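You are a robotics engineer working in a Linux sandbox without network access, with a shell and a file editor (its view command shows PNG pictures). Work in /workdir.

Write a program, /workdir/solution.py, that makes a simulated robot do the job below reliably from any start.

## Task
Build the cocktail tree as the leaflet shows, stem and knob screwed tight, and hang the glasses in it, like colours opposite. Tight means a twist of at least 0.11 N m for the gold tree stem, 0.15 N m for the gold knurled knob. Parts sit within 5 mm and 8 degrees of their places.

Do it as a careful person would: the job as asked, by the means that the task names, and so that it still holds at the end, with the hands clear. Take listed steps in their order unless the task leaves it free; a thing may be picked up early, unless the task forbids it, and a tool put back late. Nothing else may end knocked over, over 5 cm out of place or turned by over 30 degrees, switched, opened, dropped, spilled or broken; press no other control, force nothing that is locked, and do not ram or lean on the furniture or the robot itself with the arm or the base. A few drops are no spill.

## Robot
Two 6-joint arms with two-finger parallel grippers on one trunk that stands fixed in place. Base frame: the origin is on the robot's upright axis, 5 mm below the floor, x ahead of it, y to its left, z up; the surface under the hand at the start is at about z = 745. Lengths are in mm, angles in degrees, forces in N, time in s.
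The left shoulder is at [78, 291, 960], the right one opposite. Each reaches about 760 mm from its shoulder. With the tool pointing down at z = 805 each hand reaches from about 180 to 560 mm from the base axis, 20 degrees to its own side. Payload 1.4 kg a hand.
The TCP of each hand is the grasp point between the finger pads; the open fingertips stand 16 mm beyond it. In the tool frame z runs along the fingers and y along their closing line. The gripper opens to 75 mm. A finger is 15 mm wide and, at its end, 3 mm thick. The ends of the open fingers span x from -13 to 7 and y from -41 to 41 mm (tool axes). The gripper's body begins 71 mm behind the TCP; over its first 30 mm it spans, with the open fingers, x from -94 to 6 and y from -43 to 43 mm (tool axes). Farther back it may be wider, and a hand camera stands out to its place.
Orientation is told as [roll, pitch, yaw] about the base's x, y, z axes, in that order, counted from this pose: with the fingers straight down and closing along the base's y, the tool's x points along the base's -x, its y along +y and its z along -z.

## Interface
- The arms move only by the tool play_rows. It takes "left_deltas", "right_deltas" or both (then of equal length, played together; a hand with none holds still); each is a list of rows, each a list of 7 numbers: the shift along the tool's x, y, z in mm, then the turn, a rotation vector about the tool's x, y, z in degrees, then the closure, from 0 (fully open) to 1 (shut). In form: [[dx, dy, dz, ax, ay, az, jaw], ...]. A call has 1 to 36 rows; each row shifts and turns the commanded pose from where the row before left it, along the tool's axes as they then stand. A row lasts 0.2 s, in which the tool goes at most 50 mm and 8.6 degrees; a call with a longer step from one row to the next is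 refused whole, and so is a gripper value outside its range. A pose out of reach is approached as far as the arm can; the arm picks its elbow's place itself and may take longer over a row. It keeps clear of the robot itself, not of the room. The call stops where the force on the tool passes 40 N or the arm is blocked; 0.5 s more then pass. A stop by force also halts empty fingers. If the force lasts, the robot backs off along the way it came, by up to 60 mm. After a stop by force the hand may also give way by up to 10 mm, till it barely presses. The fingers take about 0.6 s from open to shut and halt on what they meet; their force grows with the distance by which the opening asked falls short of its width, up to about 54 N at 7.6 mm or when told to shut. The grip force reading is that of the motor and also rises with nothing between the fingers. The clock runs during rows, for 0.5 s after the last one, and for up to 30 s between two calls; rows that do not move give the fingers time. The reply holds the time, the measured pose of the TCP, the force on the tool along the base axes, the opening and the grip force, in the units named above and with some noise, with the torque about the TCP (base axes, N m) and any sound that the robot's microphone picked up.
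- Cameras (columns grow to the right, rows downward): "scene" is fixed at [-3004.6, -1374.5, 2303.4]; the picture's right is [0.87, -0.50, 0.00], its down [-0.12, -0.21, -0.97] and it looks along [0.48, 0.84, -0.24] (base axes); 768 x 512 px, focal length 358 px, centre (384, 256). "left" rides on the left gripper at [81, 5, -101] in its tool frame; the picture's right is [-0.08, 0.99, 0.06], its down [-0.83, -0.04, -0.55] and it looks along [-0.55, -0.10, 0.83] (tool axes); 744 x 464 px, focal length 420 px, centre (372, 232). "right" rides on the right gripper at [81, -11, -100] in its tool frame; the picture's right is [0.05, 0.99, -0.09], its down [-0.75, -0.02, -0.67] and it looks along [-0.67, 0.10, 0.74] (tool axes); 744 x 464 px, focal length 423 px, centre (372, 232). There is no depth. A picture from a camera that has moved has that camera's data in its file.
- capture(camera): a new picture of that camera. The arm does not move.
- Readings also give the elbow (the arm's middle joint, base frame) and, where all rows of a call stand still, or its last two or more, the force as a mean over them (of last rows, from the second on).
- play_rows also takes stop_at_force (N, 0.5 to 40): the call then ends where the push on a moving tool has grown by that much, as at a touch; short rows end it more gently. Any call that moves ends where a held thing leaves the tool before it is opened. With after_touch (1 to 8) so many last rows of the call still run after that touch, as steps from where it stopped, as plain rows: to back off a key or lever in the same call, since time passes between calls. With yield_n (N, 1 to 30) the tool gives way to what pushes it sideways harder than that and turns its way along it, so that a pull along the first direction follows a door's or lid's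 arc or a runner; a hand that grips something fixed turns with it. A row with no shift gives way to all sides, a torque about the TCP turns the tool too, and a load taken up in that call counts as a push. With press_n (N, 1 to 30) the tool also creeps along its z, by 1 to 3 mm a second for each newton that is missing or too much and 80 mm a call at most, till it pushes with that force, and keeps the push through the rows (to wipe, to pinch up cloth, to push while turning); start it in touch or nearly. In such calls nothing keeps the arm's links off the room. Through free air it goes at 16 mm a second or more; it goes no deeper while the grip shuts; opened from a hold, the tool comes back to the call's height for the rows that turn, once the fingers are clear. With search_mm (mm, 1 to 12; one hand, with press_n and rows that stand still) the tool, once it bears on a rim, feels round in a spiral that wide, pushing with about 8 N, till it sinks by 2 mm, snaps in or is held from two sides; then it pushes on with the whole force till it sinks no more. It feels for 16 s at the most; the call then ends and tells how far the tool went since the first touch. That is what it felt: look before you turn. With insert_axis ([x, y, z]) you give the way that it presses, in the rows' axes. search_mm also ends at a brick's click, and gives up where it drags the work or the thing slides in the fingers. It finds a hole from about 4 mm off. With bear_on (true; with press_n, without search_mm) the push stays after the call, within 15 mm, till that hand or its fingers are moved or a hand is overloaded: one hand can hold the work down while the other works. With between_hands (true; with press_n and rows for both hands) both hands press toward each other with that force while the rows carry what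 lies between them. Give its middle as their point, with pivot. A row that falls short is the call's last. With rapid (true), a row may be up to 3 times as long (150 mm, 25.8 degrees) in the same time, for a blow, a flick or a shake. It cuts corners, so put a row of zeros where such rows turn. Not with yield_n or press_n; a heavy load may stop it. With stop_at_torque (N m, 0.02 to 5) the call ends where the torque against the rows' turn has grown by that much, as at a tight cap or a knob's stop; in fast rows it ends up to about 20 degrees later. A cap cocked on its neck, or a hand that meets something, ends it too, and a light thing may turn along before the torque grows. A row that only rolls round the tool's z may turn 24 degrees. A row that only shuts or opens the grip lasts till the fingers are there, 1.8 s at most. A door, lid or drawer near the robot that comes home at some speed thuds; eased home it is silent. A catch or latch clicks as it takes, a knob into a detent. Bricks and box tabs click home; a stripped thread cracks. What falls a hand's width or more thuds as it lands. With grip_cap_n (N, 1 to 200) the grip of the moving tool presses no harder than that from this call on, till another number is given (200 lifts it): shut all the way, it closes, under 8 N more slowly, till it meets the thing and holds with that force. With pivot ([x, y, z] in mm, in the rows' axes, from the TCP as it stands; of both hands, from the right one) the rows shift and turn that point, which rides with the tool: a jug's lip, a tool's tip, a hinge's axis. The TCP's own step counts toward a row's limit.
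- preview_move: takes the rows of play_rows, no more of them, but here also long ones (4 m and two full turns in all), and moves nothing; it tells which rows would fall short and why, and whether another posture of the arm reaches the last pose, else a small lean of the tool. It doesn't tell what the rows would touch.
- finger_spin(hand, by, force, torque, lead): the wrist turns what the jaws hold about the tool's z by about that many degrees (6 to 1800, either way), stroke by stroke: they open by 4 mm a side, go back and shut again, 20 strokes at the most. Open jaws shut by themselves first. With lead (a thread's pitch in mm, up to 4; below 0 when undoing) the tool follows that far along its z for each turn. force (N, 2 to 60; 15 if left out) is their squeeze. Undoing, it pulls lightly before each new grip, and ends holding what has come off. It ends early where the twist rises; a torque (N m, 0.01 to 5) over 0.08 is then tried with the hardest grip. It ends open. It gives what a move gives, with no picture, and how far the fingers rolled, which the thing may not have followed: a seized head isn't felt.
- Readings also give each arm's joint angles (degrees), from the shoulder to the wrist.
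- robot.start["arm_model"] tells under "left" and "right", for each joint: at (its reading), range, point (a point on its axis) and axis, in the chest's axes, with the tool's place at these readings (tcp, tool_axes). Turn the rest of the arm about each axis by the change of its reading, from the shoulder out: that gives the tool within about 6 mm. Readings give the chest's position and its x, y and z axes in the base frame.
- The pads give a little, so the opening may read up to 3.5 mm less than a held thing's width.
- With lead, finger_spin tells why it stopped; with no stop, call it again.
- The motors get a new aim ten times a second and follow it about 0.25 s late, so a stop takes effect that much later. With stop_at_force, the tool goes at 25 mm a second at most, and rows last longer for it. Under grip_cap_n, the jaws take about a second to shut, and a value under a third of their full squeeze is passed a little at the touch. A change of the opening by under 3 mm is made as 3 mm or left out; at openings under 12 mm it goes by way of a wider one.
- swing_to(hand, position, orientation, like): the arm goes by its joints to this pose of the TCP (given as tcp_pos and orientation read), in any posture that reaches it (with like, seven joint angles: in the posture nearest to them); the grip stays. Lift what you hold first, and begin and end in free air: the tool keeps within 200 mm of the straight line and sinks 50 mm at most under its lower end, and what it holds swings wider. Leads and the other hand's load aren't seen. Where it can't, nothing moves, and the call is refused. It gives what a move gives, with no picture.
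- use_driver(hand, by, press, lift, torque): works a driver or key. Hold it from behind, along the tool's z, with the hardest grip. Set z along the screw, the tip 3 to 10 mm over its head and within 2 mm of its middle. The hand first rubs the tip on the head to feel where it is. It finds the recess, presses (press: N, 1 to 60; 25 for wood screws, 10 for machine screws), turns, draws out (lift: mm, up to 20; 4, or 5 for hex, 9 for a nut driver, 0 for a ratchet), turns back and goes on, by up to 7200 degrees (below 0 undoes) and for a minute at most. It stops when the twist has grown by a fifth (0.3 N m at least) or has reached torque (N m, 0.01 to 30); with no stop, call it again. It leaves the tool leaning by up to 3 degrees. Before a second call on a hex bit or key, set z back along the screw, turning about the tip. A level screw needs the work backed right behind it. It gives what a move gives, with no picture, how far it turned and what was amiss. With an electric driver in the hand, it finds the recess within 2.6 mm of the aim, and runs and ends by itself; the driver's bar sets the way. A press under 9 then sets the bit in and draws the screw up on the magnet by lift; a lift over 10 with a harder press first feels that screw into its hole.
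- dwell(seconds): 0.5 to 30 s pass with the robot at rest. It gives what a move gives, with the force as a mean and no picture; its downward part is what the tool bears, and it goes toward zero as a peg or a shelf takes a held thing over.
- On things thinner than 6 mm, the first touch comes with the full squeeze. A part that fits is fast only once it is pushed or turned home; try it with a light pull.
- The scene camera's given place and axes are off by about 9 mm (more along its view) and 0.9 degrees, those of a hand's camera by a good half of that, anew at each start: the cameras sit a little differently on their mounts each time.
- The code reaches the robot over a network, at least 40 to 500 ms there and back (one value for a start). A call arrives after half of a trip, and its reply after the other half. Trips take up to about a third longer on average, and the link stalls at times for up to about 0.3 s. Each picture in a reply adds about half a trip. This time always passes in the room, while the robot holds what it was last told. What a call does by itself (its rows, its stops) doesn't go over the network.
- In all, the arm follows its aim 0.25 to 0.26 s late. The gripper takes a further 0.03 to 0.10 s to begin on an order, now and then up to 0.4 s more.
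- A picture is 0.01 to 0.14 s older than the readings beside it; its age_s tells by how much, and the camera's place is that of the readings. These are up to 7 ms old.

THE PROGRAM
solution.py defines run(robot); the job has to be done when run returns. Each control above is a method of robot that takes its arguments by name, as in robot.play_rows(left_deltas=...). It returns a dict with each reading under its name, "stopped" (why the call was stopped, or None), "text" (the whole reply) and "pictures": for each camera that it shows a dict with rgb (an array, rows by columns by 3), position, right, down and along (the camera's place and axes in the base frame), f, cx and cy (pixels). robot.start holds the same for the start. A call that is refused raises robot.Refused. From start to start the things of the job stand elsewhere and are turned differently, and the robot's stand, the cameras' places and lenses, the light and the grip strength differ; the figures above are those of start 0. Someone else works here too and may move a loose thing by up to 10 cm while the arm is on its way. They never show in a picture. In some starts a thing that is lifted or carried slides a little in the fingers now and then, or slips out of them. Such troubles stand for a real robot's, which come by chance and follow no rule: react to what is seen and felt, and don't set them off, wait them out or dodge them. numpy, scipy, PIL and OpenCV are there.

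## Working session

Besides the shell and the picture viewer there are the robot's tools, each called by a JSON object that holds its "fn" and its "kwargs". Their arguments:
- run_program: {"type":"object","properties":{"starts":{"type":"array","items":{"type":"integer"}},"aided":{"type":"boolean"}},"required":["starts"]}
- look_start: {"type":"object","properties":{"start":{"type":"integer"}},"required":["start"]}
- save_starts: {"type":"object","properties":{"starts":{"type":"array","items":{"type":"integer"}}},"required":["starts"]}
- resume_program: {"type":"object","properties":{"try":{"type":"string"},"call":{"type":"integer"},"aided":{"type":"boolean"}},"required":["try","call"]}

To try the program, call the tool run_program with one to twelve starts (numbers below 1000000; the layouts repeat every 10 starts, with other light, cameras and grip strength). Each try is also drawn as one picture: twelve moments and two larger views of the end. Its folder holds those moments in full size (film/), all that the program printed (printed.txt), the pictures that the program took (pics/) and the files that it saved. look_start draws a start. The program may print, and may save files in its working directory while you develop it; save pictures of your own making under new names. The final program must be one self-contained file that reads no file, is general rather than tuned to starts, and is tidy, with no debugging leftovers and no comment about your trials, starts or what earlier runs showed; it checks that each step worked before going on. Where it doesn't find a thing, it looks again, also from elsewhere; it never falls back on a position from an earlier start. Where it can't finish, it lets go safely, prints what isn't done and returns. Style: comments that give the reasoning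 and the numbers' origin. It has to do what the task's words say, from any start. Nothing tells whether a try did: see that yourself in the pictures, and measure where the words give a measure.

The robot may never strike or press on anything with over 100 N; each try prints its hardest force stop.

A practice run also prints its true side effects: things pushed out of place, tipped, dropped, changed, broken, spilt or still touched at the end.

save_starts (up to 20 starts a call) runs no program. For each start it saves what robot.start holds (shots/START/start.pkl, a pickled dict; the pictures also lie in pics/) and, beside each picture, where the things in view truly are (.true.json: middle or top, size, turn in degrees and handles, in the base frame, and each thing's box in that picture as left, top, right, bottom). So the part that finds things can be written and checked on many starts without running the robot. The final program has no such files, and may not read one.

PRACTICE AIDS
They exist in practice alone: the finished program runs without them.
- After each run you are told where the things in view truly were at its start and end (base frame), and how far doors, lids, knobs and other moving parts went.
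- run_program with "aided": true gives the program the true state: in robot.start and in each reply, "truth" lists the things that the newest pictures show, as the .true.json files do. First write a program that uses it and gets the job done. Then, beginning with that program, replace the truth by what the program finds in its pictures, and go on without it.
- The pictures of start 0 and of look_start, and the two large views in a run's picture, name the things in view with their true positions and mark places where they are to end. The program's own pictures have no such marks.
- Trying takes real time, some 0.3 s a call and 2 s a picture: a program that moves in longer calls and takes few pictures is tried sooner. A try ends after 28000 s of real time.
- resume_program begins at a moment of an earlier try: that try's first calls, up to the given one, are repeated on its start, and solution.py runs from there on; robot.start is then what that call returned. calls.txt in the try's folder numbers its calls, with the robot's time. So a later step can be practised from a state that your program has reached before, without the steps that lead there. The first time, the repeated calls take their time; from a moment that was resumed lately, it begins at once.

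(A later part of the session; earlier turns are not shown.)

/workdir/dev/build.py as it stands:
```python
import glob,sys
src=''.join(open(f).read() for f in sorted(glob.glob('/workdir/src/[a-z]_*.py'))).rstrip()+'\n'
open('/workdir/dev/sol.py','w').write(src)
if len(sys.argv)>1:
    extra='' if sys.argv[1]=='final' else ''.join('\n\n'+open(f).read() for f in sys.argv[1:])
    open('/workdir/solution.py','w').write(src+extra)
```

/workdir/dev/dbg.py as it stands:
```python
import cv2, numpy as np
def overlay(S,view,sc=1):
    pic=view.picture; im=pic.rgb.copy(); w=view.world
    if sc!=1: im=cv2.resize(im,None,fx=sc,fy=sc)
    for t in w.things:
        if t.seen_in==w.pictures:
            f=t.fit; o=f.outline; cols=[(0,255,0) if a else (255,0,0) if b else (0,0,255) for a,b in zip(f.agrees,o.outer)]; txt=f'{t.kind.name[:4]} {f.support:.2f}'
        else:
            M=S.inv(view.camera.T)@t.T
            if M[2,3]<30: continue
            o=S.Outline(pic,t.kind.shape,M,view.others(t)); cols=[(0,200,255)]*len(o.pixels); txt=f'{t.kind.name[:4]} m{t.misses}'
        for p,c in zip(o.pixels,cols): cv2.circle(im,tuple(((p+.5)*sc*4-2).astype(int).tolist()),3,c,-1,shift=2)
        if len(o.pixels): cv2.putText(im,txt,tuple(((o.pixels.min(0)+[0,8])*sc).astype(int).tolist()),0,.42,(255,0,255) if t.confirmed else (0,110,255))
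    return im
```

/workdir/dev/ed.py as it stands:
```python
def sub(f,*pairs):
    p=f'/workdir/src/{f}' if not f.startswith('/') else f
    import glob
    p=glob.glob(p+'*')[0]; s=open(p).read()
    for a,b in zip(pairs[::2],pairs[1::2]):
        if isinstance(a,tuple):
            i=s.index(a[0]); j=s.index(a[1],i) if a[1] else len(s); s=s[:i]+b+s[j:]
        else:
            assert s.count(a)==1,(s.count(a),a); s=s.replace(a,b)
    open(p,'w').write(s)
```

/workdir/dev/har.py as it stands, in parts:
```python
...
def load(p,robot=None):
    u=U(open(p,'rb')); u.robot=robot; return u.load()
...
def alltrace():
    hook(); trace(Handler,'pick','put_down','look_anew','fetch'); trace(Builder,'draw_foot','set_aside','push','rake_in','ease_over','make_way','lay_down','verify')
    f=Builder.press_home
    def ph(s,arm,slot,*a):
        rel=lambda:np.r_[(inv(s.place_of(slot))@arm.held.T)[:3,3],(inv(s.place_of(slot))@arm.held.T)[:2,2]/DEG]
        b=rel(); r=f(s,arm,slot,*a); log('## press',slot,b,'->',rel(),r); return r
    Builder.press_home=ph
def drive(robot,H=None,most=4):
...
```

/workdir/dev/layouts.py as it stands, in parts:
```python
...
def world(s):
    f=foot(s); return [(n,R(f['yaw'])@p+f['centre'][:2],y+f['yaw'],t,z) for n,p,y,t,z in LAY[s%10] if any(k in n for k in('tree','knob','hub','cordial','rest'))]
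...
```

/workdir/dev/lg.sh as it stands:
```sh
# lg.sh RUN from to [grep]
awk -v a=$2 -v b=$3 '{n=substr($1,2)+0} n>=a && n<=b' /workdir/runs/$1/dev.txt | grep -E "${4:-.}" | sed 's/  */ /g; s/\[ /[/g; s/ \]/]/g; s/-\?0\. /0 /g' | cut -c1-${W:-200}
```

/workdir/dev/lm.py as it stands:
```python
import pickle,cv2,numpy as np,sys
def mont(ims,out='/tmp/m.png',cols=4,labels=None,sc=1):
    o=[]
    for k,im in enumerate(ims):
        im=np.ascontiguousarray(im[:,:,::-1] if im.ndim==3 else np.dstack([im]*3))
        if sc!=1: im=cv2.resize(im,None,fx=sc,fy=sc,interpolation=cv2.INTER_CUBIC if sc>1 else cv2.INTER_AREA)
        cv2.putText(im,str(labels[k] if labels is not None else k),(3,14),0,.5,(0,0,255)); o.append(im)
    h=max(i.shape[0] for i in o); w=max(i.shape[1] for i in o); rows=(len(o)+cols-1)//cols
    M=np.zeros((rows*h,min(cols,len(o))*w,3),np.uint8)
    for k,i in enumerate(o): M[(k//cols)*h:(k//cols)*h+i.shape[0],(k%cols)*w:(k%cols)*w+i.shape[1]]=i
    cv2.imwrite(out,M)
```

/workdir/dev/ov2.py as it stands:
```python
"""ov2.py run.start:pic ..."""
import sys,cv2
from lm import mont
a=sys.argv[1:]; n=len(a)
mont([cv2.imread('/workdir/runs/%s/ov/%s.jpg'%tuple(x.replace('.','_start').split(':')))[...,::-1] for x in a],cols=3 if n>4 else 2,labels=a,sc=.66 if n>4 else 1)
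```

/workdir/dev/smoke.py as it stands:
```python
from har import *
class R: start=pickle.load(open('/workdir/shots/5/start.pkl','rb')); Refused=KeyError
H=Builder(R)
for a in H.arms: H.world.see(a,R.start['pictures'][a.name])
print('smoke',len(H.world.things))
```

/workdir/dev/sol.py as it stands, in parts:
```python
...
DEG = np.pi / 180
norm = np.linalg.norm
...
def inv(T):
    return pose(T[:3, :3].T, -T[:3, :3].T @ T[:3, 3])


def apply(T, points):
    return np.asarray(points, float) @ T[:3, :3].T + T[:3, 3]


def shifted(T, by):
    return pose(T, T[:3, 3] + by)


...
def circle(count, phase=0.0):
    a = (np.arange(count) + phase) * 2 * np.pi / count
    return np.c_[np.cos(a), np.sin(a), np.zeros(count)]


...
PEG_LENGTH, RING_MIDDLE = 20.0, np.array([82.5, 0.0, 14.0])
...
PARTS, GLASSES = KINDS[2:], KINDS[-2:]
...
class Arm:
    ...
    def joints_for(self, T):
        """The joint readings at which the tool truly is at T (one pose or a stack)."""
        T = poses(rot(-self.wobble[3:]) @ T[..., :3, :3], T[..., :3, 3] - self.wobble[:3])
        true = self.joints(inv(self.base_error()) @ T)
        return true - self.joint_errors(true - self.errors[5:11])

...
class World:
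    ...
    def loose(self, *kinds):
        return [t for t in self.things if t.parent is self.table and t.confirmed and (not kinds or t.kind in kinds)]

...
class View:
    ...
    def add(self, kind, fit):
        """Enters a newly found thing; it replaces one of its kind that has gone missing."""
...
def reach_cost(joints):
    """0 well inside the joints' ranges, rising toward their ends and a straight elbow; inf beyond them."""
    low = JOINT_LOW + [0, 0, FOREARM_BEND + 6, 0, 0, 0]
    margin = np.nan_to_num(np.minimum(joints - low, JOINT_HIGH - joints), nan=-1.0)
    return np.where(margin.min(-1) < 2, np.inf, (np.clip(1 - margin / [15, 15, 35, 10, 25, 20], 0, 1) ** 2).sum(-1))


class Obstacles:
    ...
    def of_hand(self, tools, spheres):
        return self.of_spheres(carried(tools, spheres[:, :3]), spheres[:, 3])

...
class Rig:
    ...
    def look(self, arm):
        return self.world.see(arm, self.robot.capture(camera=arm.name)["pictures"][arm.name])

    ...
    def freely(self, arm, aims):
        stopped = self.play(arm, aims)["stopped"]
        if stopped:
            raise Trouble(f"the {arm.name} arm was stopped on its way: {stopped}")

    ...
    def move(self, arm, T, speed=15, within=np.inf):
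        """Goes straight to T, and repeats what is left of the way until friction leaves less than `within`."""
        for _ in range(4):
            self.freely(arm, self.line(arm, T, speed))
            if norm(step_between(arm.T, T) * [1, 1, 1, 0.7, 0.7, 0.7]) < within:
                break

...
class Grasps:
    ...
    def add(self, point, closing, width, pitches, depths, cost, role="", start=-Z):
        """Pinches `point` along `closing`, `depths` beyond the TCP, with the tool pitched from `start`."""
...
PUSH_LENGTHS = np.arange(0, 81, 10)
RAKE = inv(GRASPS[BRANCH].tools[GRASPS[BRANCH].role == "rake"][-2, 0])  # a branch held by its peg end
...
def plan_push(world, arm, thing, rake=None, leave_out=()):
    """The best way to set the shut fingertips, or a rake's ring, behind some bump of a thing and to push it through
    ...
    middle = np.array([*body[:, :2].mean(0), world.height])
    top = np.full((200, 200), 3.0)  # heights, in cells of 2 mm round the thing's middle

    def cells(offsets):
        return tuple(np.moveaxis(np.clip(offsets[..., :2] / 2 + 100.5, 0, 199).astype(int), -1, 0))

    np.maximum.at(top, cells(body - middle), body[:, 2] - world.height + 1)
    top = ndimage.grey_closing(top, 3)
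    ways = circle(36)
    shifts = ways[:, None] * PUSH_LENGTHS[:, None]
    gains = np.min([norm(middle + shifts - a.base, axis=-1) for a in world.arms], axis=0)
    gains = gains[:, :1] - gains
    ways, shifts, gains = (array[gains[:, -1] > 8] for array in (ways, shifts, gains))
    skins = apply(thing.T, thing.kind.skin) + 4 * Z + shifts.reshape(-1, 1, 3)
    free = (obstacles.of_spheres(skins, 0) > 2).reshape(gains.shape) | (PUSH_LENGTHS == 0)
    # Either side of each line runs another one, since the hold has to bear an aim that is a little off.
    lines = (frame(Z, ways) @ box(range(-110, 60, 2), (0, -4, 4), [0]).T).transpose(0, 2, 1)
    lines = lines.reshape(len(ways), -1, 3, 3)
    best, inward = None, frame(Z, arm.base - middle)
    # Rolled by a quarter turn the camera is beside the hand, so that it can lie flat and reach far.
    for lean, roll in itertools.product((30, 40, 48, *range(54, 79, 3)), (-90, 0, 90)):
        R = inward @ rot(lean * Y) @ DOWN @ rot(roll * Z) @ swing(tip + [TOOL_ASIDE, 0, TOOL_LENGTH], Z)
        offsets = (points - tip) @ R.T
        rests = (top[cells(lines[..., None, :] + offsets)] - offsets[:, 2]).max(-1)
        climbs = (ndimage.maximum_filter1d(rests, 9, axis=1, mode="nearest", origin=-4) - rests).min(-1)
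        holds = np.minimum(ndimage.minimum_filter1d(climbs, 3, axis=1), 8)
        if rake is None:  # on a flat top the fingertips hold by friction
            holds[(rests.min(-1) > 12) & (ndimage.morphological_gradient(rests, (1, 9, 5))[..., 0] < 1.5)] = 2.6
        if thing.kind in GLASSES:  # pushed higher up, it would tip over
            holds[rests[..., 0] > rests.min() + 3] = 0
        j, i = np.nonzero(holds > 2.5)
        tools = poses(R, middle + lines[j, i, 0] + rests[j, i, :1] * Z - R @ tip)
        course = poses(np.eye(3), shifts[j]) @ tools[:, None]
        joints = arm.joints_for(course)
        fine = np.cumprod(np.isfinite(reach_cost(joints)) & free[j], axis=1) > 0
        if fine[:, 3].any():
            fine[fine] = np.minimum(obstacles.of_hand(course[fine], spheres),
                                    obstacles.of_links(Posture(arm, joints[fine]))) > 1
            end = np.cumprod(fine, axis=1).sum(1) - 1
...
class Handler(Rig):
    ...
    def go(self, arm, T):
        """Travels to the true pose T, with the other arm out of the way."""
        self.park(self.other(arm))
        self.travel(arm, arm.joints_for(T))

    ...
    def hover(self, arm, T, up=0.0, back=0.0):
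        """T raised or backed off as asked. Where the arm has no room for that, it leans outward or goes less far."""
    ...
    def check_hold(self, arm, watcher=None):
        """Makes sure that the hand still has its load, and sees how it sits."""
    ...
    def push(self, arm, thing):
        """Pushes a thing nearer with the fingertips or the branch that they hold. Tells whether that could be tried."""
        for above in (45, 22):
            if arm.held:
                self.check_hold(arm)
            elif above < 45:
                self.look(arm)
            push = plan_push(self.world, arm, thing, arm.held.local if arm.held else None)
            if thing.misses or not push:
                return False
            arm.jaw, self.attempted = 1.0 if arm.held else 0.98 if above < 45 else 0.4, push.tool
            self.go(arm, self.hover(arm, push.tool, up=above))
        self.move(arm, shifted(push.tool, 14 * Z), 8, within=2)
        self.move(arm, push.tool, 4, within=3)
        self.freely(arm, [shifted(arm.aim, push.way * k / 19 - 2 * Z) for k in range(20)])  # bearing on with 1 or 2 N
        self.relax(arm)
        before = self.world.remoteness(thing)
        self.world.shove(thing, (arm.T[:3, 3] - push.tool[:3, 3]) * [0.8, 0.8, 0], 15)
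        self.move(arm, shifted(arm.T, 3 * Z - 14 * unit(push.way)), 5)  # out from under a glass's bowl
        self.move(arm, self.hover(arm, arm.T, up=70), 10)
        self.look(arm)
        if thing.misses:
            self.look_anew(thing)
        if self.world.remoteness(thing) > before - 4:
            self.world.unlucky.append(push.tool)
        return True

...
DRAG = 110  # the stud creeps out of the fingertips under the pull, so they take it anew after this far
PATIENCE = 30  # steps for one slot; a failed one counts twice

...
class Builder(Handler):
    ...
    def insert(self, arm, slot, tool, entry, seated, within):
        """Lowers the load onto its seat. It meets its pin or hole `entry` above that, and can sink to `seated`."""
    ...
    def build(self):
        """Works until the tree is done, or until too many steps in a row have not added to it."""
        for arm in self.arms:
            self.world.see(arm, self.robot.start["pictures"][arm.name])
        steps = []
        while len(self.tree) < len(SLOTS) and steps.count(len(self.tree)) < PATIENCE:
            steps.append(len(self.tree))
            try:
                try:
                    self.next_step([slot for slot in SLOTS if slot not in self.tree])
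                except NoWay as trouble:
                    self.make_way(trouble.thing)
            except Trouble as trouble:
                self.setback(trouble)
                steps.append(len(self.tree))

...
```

View /tmp/m.png

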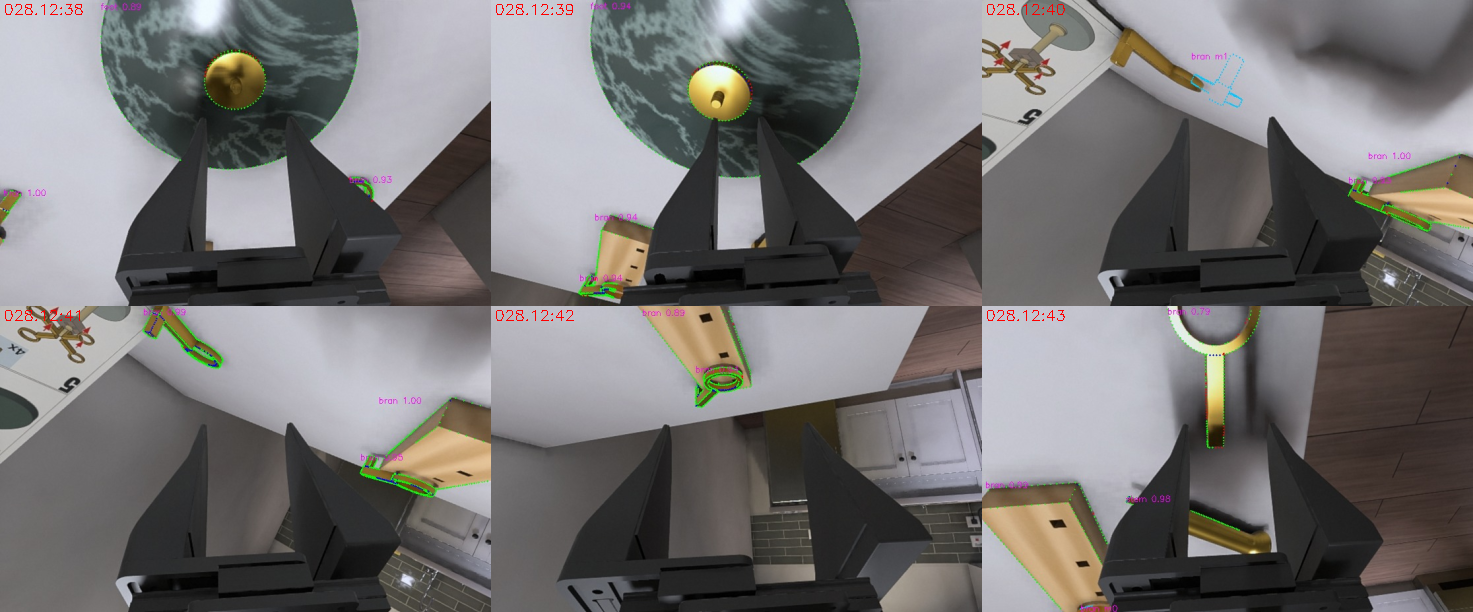

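```bash
cd /workdir/dev; cat wp.py; ls ../runs/028_start18/ck | sort -n | tr '\n' ' '; cat > t2.py <<'E'
from har import *
H=load('../runs/028_start18/ck/656.pkl'); w=H.world; t=w.loose(STEM)[0]; arm=H.arms[1]
print(t.T, w.fence, w.height)
t0=time.time(); p=plan_push(w,arm,t,RAKE); print(time.time()-t0)
print(p.cost,p.way,apply(p.tool@RAKE,RING_MIDDLE-4*Z),apply(inv(t.T)@p.tool@RAKE,RING_MIDDLE-4*Z),arm.joints_for(p.tool)); print(RAKE, apply(RAKE,RING_MIDDLE-4*Z))
w2,a2,_=load('../runs/028_start18/ov/170.pkl'); print(a2.held.local, apply(a2.held.local,RING_MIDDLE-4*Z))
E
python3 t2.py; W=190 bash lg.sh 028_start18 656 671
```

```text
"""why no push: wp.py pkl kind"""
from fake import *
import inspect as I
src=I.getsource(S.plan_push).replace("        if fine[:, 3].any():","""        ok=np.isfinite(reach_cost(joints)); rc=np.cumprod(ok,1).sum(1)
        for k in np.flatnonzero(rc>=2): ROWS.append((round(gains[j[k],rc[k]-1]),lean,roll,'way',round(np.arctan2(*(ways[j[k]]@inward)[1::-1])/DEG),'s',round(lines[j[k],i[k],0]@ways[j[k]]),'z',round(rests[j[k],i[k],0]),'reach',rc[k]-1,'free',np.cumprod(free[j[k]]).sum()-1,'hand',obstacles.of_hand(course[k,:rc[k]],spheres).round()[::2]))
        if fine[:, 3].any():""")
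S.ROWS=[]; exec(src,S.__dict__)
H=load(sys.argv[1]); w=H.world
for name in sys.argv[2:]:
  t=max([t for t in w.loose() if t.kind.name.startswith(name)],key=w.remoteness)
  for a in w.arms:
    S.ROWS.clear(); p=S.plan_push(w,a,t,RAKE,[u for u in w.loose(*PARTS) if w.remoteness(u)<w.remoteness(t)]); print(name,a.name,norm((t.middle-a.base)[:2]).round(),len(S.ROWS),p and p.way)
    seen=set()
    for r in sorted(S.ROWS,key=lambda r:-r[0]):
        if (r[2],r[4]) not in seen and len(seen)<4: seen.add((r[2],r[4])); print('  ',*r)
0.pkl 34.pkl 53.pkl 67.pkl 86.pkl 105.pkl 121.pkl 139.pkl 151.pkl 164.pkl 181.pkl 200.pkl 223.pkl 244.pkl 262.pkl 366.pkl 373.pkl 385.pkl 492.pkl 499.pkl 521.pkl 544.pkl 558.pkl 600.pkl 610.pkl 616.pkl 624.pkl 654.pkl 656.pkl [[   0.    -0.6   -0.8  962.5]
 [  -0.    -0.8    0.6 -361.8]
 [  -1.     0.    -0.   767.7]
 [   0.     0.     0.     1. ]] [[    0.9     0.4  -833.6]
 [    0.4    -0.9  -772.9]
 [    0.8     0.6  -849. ]
 [    0.9     0.5  -850.8]
 [    0.6     0.8  -832.8]
 [    0.5     0.9  -826.6]
 [    0.8    -0.6 -1030.5]
 [    0.8    -0.6 -1014.5]
 [    0.8    -0.6 -1020.3]
 [    0.8    -0.6 -1023.6]
 [    0.8    -0.6 -1026.2]] 747.792338286562
1.1342730522155762
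-8.778698271042684 [-69.3  40.    0. ] [ 864.7 -308.4  796.6] [-30.7  19.5 109.2] [  1.5  80.9  32.5   6.7  92.4 -86.9]
[[-0.4  0.  -0.9  6.8]
 [ 0.   1.   0.   0. ]
 [ 0.9  0.  -0.4 11.2]
 [ 0.   0.   0.   1. ]] [-34.7   0.   83.2]
[[-0.4  0.  -0.9  6. ]
 [-0.   1.   0.   0. ]
 [ 0.9  0.  -0.4  9.7]
 [ 0.   0.   0.   1. ]] [-39.5  -0.5  79.2]
[656 1244] PIC 165 r 0.2s 4 purp[-19.2 6.5 -4. 10.2 8.9 0.1] s0.91/0.91
[656 1244] CHECKPOINT 
[656 1244] >> fetch stem[901.6 -313. 766.4] 
[656 1244] >> make_way stem[901.6 -313. 766.4]
[656 1244] >> look_anew stem[901.6 -313. 766.4]
[657 1247] r 6 [-71.5 -140.7 96.5 -5.9 -9.5 -7.9] 0.0 -> [669.6 -344.2 942.7] [0.6 -41.7 8.5] F [7. -0.2 2.6] t -0.05 w 74.9 0.0 
[658 1247] PIC 166 r 0.1s 2 purp[-5.3 0.5 3. 1.2 0.3 1.5] s0.95/0.50
[658 1247] >> rake_in right stem[901.6 -313.1 766.4]
[658 1247] >> fetch branch[439.6 -41.3 752.6] 
[658 1247] >> pick right branch[439.6 -41.3 752.6] 
[659 1261] r 14 [186.5 336.4 11.8 -36.2 -7.1 -35.] 0.4 -> [396.6 -118.2 809.] [1.8 -49.7 57.5] F [-2.9 -1.2 1.4] t 0.0 w 44.8 0.0 
[660 1261] PIC 167 r 0.7s 8 
[661 1263] r 2 [-3.4 3.2 28.4 -0.3 -0.1 -0.1] 0.67 -> [404.5 -96.2 793.7] [2. -49.6 57.9] F [-1.1 -1.3 1.3] t 0.05 w 25.1 0.0 
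[662 1264] r 3 [-0.5 -0.4 22.5 0.2 -0.2 0.1] 0.67 -> [413. -80.3 780.4] [2. -49.7 58.] F [-1.5 -0.5 1.6] t 0.04 w 25.1 0.1 
[663 1265] r 1 [1. -0.9 0.1 0.3 -0.1 0.2] 0.67 -> [415.8 -80.9 780.] [1.8 -50.4 57.6] F [-5.2 0 3.1] t -0.05 w 25.1 0.1 
[664 1266] r 1 [1.4 1.8 -0.8 -0.2 0.6 -0.1] 0.67 -> [413.9 -80.3 779.2] [1.8 -50 57.6] F [0.2 0.3 0.7] t 0.03 w 25.1 0.1 
[665 1268] r 2 [0 0 0 0 0 0.] 1.0 {'grip_cap_n': 200} -> [412.8 -80.8 778.4] [2. -49.6 57.5] F [-0.2 -0.2 1.4] t -0.04 w 11.0 57.2 
[666 1269] r 4 [-22.6 0.5 -19.7 0 0 0.] 1.0 -> [408.7 -84. 802.2] [3. -48.4 56.6] F [0.2 -0.3 -1.9] t -0.01 w 11.0 58.4 
[667 1269] PIC 168 r 0.8s 8 HELD bran[-1.1 0 -0.9 0.4 -0.5 -0.1] s0.68/0.57
[667 1269] >> push right stem[901.6 -313.1 766.4]
[668 1269] PIC 169 r 0.8s 8 HELD bran[0 0 -0.1 0 0 -0.] s0.65/0.55
[669 1278] r 21 [117.2 -323.4 140.7 34.3 23.3 -59.8] 1.0 -> [795.7 -334. 873.8] [-59.2 -1.5 87.4] F [-11.1 0.8 0.3] t -0.03 w 11.0 57.9 
[670 1278] PIC 170 r 0.1s 3 HELD bran[-0.1 0.1 0.5 0.1 -0.3 0.1] s0.78/0.66
[670 1278] >> lay_down right
[670 1278] >> put_down right stop[568.2 -259.9 809.1][-0.4 0.9 0.2] 
[671 1283] r 14 [-72.9 145.9 -197.8 -0.8 -0.5 0.4] 1.0 -> [562.1 -249.4 839.6] [-59. -1.7 87.4] F [-1.2 0.4 -0.1] t 0.03 w 11.0 58.0 
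```

```bash
cd /workdir/dev; W=150 bash lg.sh 028_start18 438 451; python3 ov2.py 028.18:106 028.18:107 028.18:109
```

```text
[438 833] l 22 [131.7 239.6 72.1 -31.9 1.4 78.9] 1.0 -> [786. 81.2 864.8] [80.5 2.2 -112.5] F [6.8 -3.6 -1.1] t 0.03 w 11.0 58.0 
[439 833] PIC 106 l 0.1s 2 HELD bran[0.4 -0.3 1.4 -0.2 -0.4 0.2] s0.73/0.59
[440 837] l 8 [0.2 -22.9 -0.6 0 0.2 -0.] 1.0 -> [787.2 83.8 843.] [80.7 2.2 -111.9] F [-3.3 0.9 3.] t -0.01 w 11.0 57.9 
[441 839] l 4 [0.7 -31.2 4. 2.6 -0.2 -0.2] 1.0 -> [782.9 90.5 796.1] [76.6 1.9 -112.] F [-1. 0.3 -1.9] t 0.09 w 11.0 57.9 
[442 840] l 3 [-2.4 16.1 -0.5 -1.5 0 0.1] 1.0 -> [782.7 87.1 796.6] [76.2 1.8 -112.3] F [-1.2 0.9 0.2] t 0.03 w 11.0 58.6 
[443 842] l 2 [0.8 15.2 -1. -1.9 0.3 0.1] 1.0 -> [782.5 85.5 801.7] [76.9 1.8 -112.3] F [8.3 -3. -4.9] t -0.08 w 11.0 58.4 
[444 843] l 2 [2.2 10.1 0 -1.2 0.3 0.1] 1.0 -> [784.4 85.1 811.6] [78.1 2. -112.3] F [-8.3 3.9 2.4] t -0.02 w 11.0 58.0 
[445 844] l 4 [1. -13.7 2.5 0 0.2 -0.1] 1.0 -> [788. 86.2 812.1] [79.3 2. -112.1] F [-5. 2.1 0.7] t -0.01 w 11.0 57.6 
[446 846] l 4 [-1.3 -14.6 -0.2 1.2 0.1 -0.] 1.0 -> [785.1 86.5 796.7] [78. 1.9 -111.8] F [-5.9 1.9 2.] t -0.03 w 11.0 57.7 
[447 851] l 20 [-75.8 -4.3 -25.2 0 0 0.] 1.0 -> [736.6 30.7 794.3] [78.5 2.5 -110.9] F [2.1 -0.5 -1.1] t 0.01 w 11.0 57.8 
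[448 852] l 1 [4.3 -4.8 -0.2 0.4 0.6 0.4] 1.0 -> [736.1 30.7 794.] [78.6 2.6 -110.8] F [0.3 -0.1 -0.9] t -0.01 w 11.0 58.1 
[449 853] l 3 [13.4 3.2 3.9 0 0 0.] 1.0 -> [743.2 39.5 794.9] [78.1 2.3 -111.1] F [-0.6 0.3 -0.1] t 0.04 w 11.0 58.2 
[450 855] l 7 [3.6 68.7 -11.1 -6. 0.3 -0.] 1.0 -> [742.4 40.2 852.] [82.5 2.6 -111.1] F [6.3 -3.3 -3.1] t 0.03 w 11.0 58.2 
[451 855] PIC 107 l 0.3s 2 HELD bran[-0.1 0 0.3 -0.1 0 0.] s0.73/0.62; purp[-9.4 -56.2 27.9 -54. 79.5 60.6] s0.88/0.62
[451 855] >> push left purple glass[798.4 -84.2 775.5]
```

View /tmp/m.png

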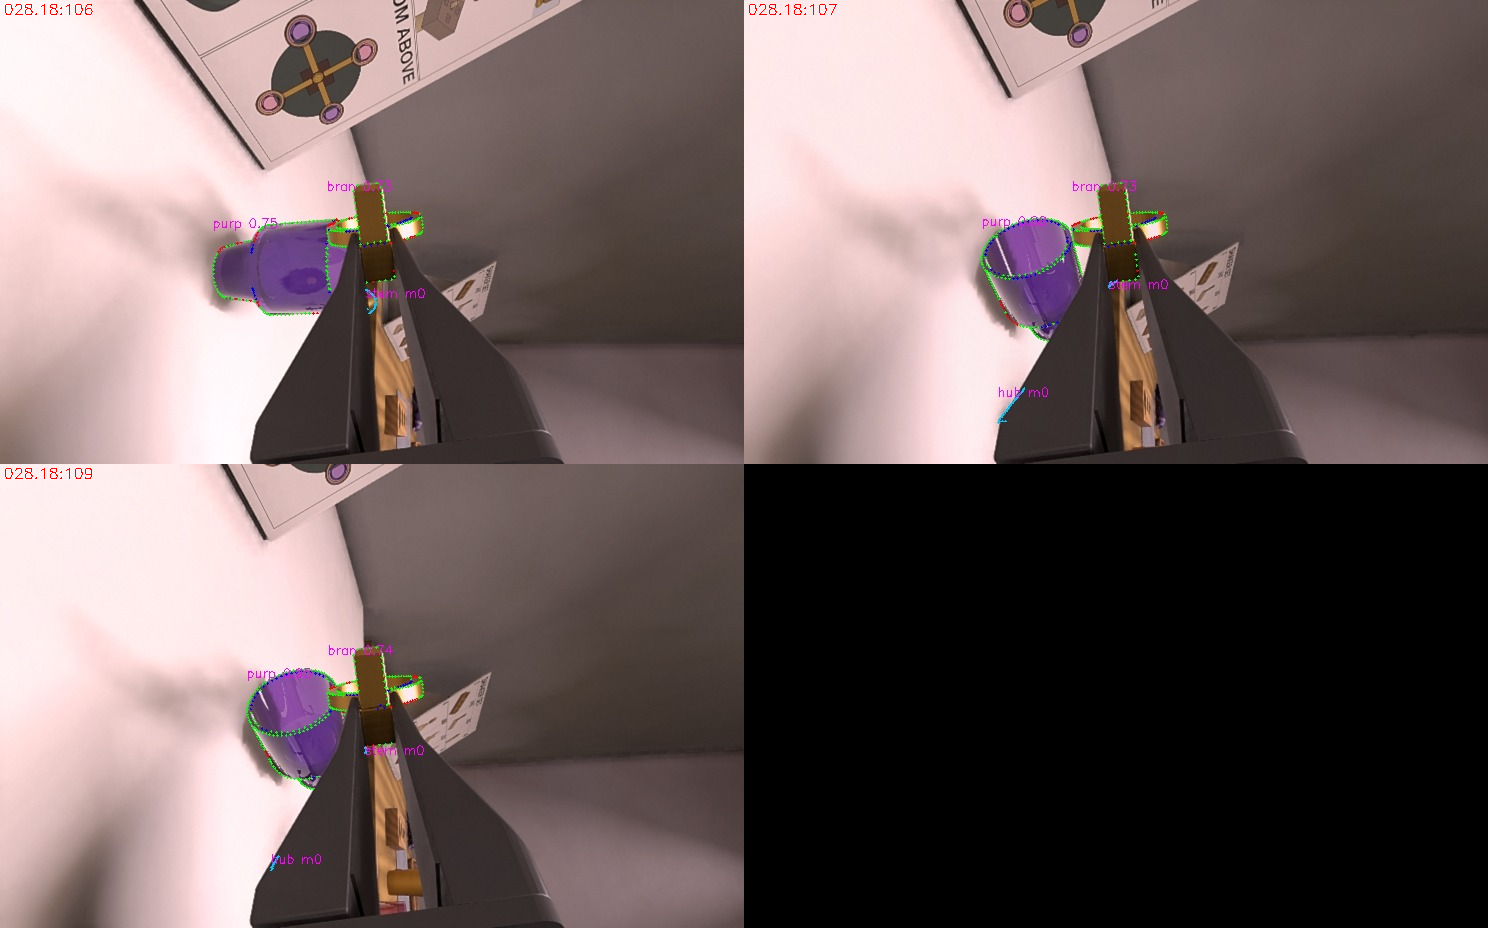

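```bash
cd /workdir/dev; cat > e1.py <<'E'
from ed import *
sub('h_', '''    ways = circle(36)
    shifts = ways[:, None] * PUSH_LENGTHS[:, None]
    gains = np.min([norm(middle + shifts - a.base, axis=-1) for a in world.arms], axis=0)
    gains = gains[:, :1] - gains
    ways, shifts, gains = (array[gains[:, -1] > 8] for array in (ways, shifts, gains))
''','''    asides = np.repeat((0, -45, 45) if thing.kind is STEM else (0,), 36)  # pushed off its middle it comes half as far
    ways = np.resize(circle(36), (len(asides), 3))
    shifts = ways[:, None] * PUSH_LENGTHS[:, None]
    gains = np.min([norm(middle + shifts - a.base, axis=-1) for a in world.arms], axis=0)
    gains = (gains[:, :1] - gains) * np.where(asides, 0.5, 1)[:, None]
    asides, ways, shifts, gains = (array[gains[:, -1] > 8] for array in (asides, ways, shifts, gains))
''','''    lines = lines.reshape(len(ways), -1, 3, 3)
''','''    lines = (lines + (np.cross(Z, ways) * asides[:, None])[:, None]).reshape(len(ways), -1, 3, 3)
''','''        holds = np.minimum(ndimage.minimum_filter1d(climbs, 3, axis=1), 8)
''','''        roomy = ndimage.minimum_filter1d(climbs, 7, axis=1) > 2.5  # it would come down clear even if 6 mm off
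        holds = np.minimum(ndimage.minimum_filter1d(climbs, 3, axis=1), 8) + 3 * roomy
''','''            holds[rests[..., 0] > rests.min() + 3] = 0
''','''            holds[~roomy | (rests[..., 0] > rests.min() + 3)] = 0
''','rests, 9, axis=1, mode="nearest", origin=-4','rests, 11, axis=1, mode="nearest", origin=-5')
sub('i_', ('        for above in (45, 22):','        self.freely(arm, [shifted(arm.aim, push.way'), '''        for above in (False, True):  # the push is planned once more when the hand is above the thing
            if arm.held:
                self.check_hold(arm)
            elif above:
                self.look(arm)
            push = plan_push(self.world, arm, thing, arm.held.local if arm.held else None)
            if thing.misses or not push:
                return False
            tall = apply(thing.T, thing.kind.skin)[:, 2].max() - self.world.height
            arm.jaw, self.attempted = 1.0 if arm.held else 0.98 if above else 0.4, push.tool
            self.go(arm, self.hover(arm, push.tool, up=tall + (8 if above else 22)))
        self.move(arm, shifted(push.tool, (tall + 4 if thing.kind in GLASSES else 14) * Z), 8, within=2)
        self.move(arm, push.tool, 4, within=3)
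''')
sub('j_','PATIENCE = 30  # steps for one slot; a failed one counts twice','PATIENCE = 60  # steps for one slot; a failed one counts four times',
'''                steps.append(len(self.tree))

    def setback''','''                steps += [len(self.tree)] * 3

    def setback''')
E
python3 e1.py; python3 build.py; python3 smoke.py; sed -i 's/^w2,a2.*/w2,a2,d=load("..\/runs\/028_start18\/ov\/171.pkl"); p=plan_push(w2,a2,w2.loose(STEM)[0],a2.held.local); print(p.cost,p.way)/' t2.py; python3 t2.py | tail -7; cat > ../solution.py <<'E'
import sys; sys.path.insert(0,'/workdir/dev')
from har import *
alltrace()
def run(robot):
    drive(robot,most=6)
E
```

```text
smoke 3
 [    0.8    -0.6 -1026.2]] 747.792338286562
3.317291736602783
-9.778698271042684 [-69.3  40.    0. ] [ 864.7 -308.4  796.6] [-30.7  19.5 109.2] [  1.5  80.9  32.5   6.7  92.4 -86.9]
[[-0.4  0.  -0.9  6.8]
 [ 0.   1.   0.   0. ]
 [ 0.9  0.  -0.4 11.2]
 [ 0.   0.   0.   1. ]] [-34.7   0.   83.2]Traceback (most recent call last):
  File "/workdir/dev/t2.py", line 6, in <module>
    w2,a2,d=load("../runs/028_start18/ov/171.pkl"); p=plan_push(w2,a2,w2.loose(STEM)[0],a2.held.local); print(p.cost,p.way)
                                                                                                              ^^^^^^
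AttributeError: 'NoneType' object has no attribute 'cost'
```

```bash
cd /workdir/dev; cat > wp.py <<'E'
"""why no push: wp.py ov.pkl kind"""
from har import *
import inspect as I
src=I.getsource(S.plan_push).replace("        if fine[:, 3].any():","""        ok=np.isfinite(reach_cost(joints)); rc=np.cumprod(ok,1).sum(1)
        for k in np.flatnonzero(rc>=2): ROWS.append((round(gains[j[k],rc[k]-1]),lean,roll,asides[j[k]],'way',round(np.arctan2(*(ways[j[k]]@inward)[1::-1])/DEG),'s',round(lines[j[k],i[k],0]@ways[j[k]]),'z',round(rests[j[k],i[k],0]),'reach',rc[k]-1,'free',np.cumprod(free[j[k]]).sum()-1,'hand',obstacles.of_hand(course[k,:rc[k]],spheres).round()[::2]))
        if fine[:, 3].any():""")
S.ROWS=[]; exec(src,S.__dict__)
w,a,d=load(sys.argv[1])
for name in sys.argv[2:]:
    t=max([t for t in w.loose() if t.kind.name.startswith(name)],key=w.remoteness)
    for rake in (a.held.local if a.held else None,RAKE):
      S.ROWS.clear(); p=S.plan_push(w,a,t,rake); print(name,a.name,norm((t.middle-a.base)[:2]).round(),len(S.ROWS),p and p.way)
      seen=set()
      for r in sorted(S.ROWS,key=lambda r:-r[0]):
        if (r[2],r[3],r[5]//30) not in seen and len(seen)<8: seen.add((r[2],r[3],r[5]//30)); print('  ',*r)
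E
python3 wp.py ../runs/028_start18/ov/171.pkl stem
```

```text
stem right 842.0 759 None
   67 60 90 0 way -28 s 42 z 40 reach 8 free 8 hand [-1.  6.  8. 20. 21.]
   67 63 -90 0 way -28 s 32 z 47 reach 8 free 8 hand [3. 1. 1. 6. 6.]
   59 63 90 0 way -38 s 38 z 46 reach 8 free 8 hand [-3.  4.  6.  9. 10.]
   59 66 -90 0 way -38 s 28 z 50 reach 8 free 8 hand [ 2. -1. -0.  6.  7.]
   39 66 -90 -45 way 2 s 24 z 45 reach 8 free 8 hand [-1. -3.  1.  4.  3.]
   39 69 90 -45 way 2 s 16 z 49 reach 8 free 8 hand [-8. -2.  6. 10.  2.]
   38 75 90 -45 way -8 s 18 z 47 reach 8 free 8 hand [-17. -16. -16.  -8.  -2.]
   32 69 -90 -45 way 32 s -6 z 45 reach 8 free 8 hand [-9. -5. -1. -4. -7.]
stem right 842.0 945 [-69.3  40.    0. ]
   67 60 -90 0 way -28 s 38 z 48 reach 8 free 8 hand [13. 11.  5.  8.  9.]
   67 60 90 0 way -28 s 38 z 41 reach 8 free 8 hand [ 6.  6. 21. 21. 21.]
   59 63 90 0 way -38 s 32 z 46 reach 8 free 8 hand [-1.  5.  6. 11. 11.]
   59 66 -90 0 way -38 s 22 z 48 reach 8 free 8 hand [ 8. -6. -2.  4.  6.]
   39 66 -90 -45 way 2 s 20 z 23 reach 8 free 8 hand [-14.  -7.  -6.  -3.  -3.]
   39 69 90 -45 way 2 s 12 z 48 reach 8 free 8 hand [-6. -0.  5.  8.  4.]
   38 72 90 -45 way -8 s 18 z 47 reach 8 free 8 hand [-12.  -8.  -9.  -2.   9.]
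   32 66 -90 -45 way 32 s -4 z 45 reach 8 free 8 hand [-6. -2.  2.  4.  4.]
```

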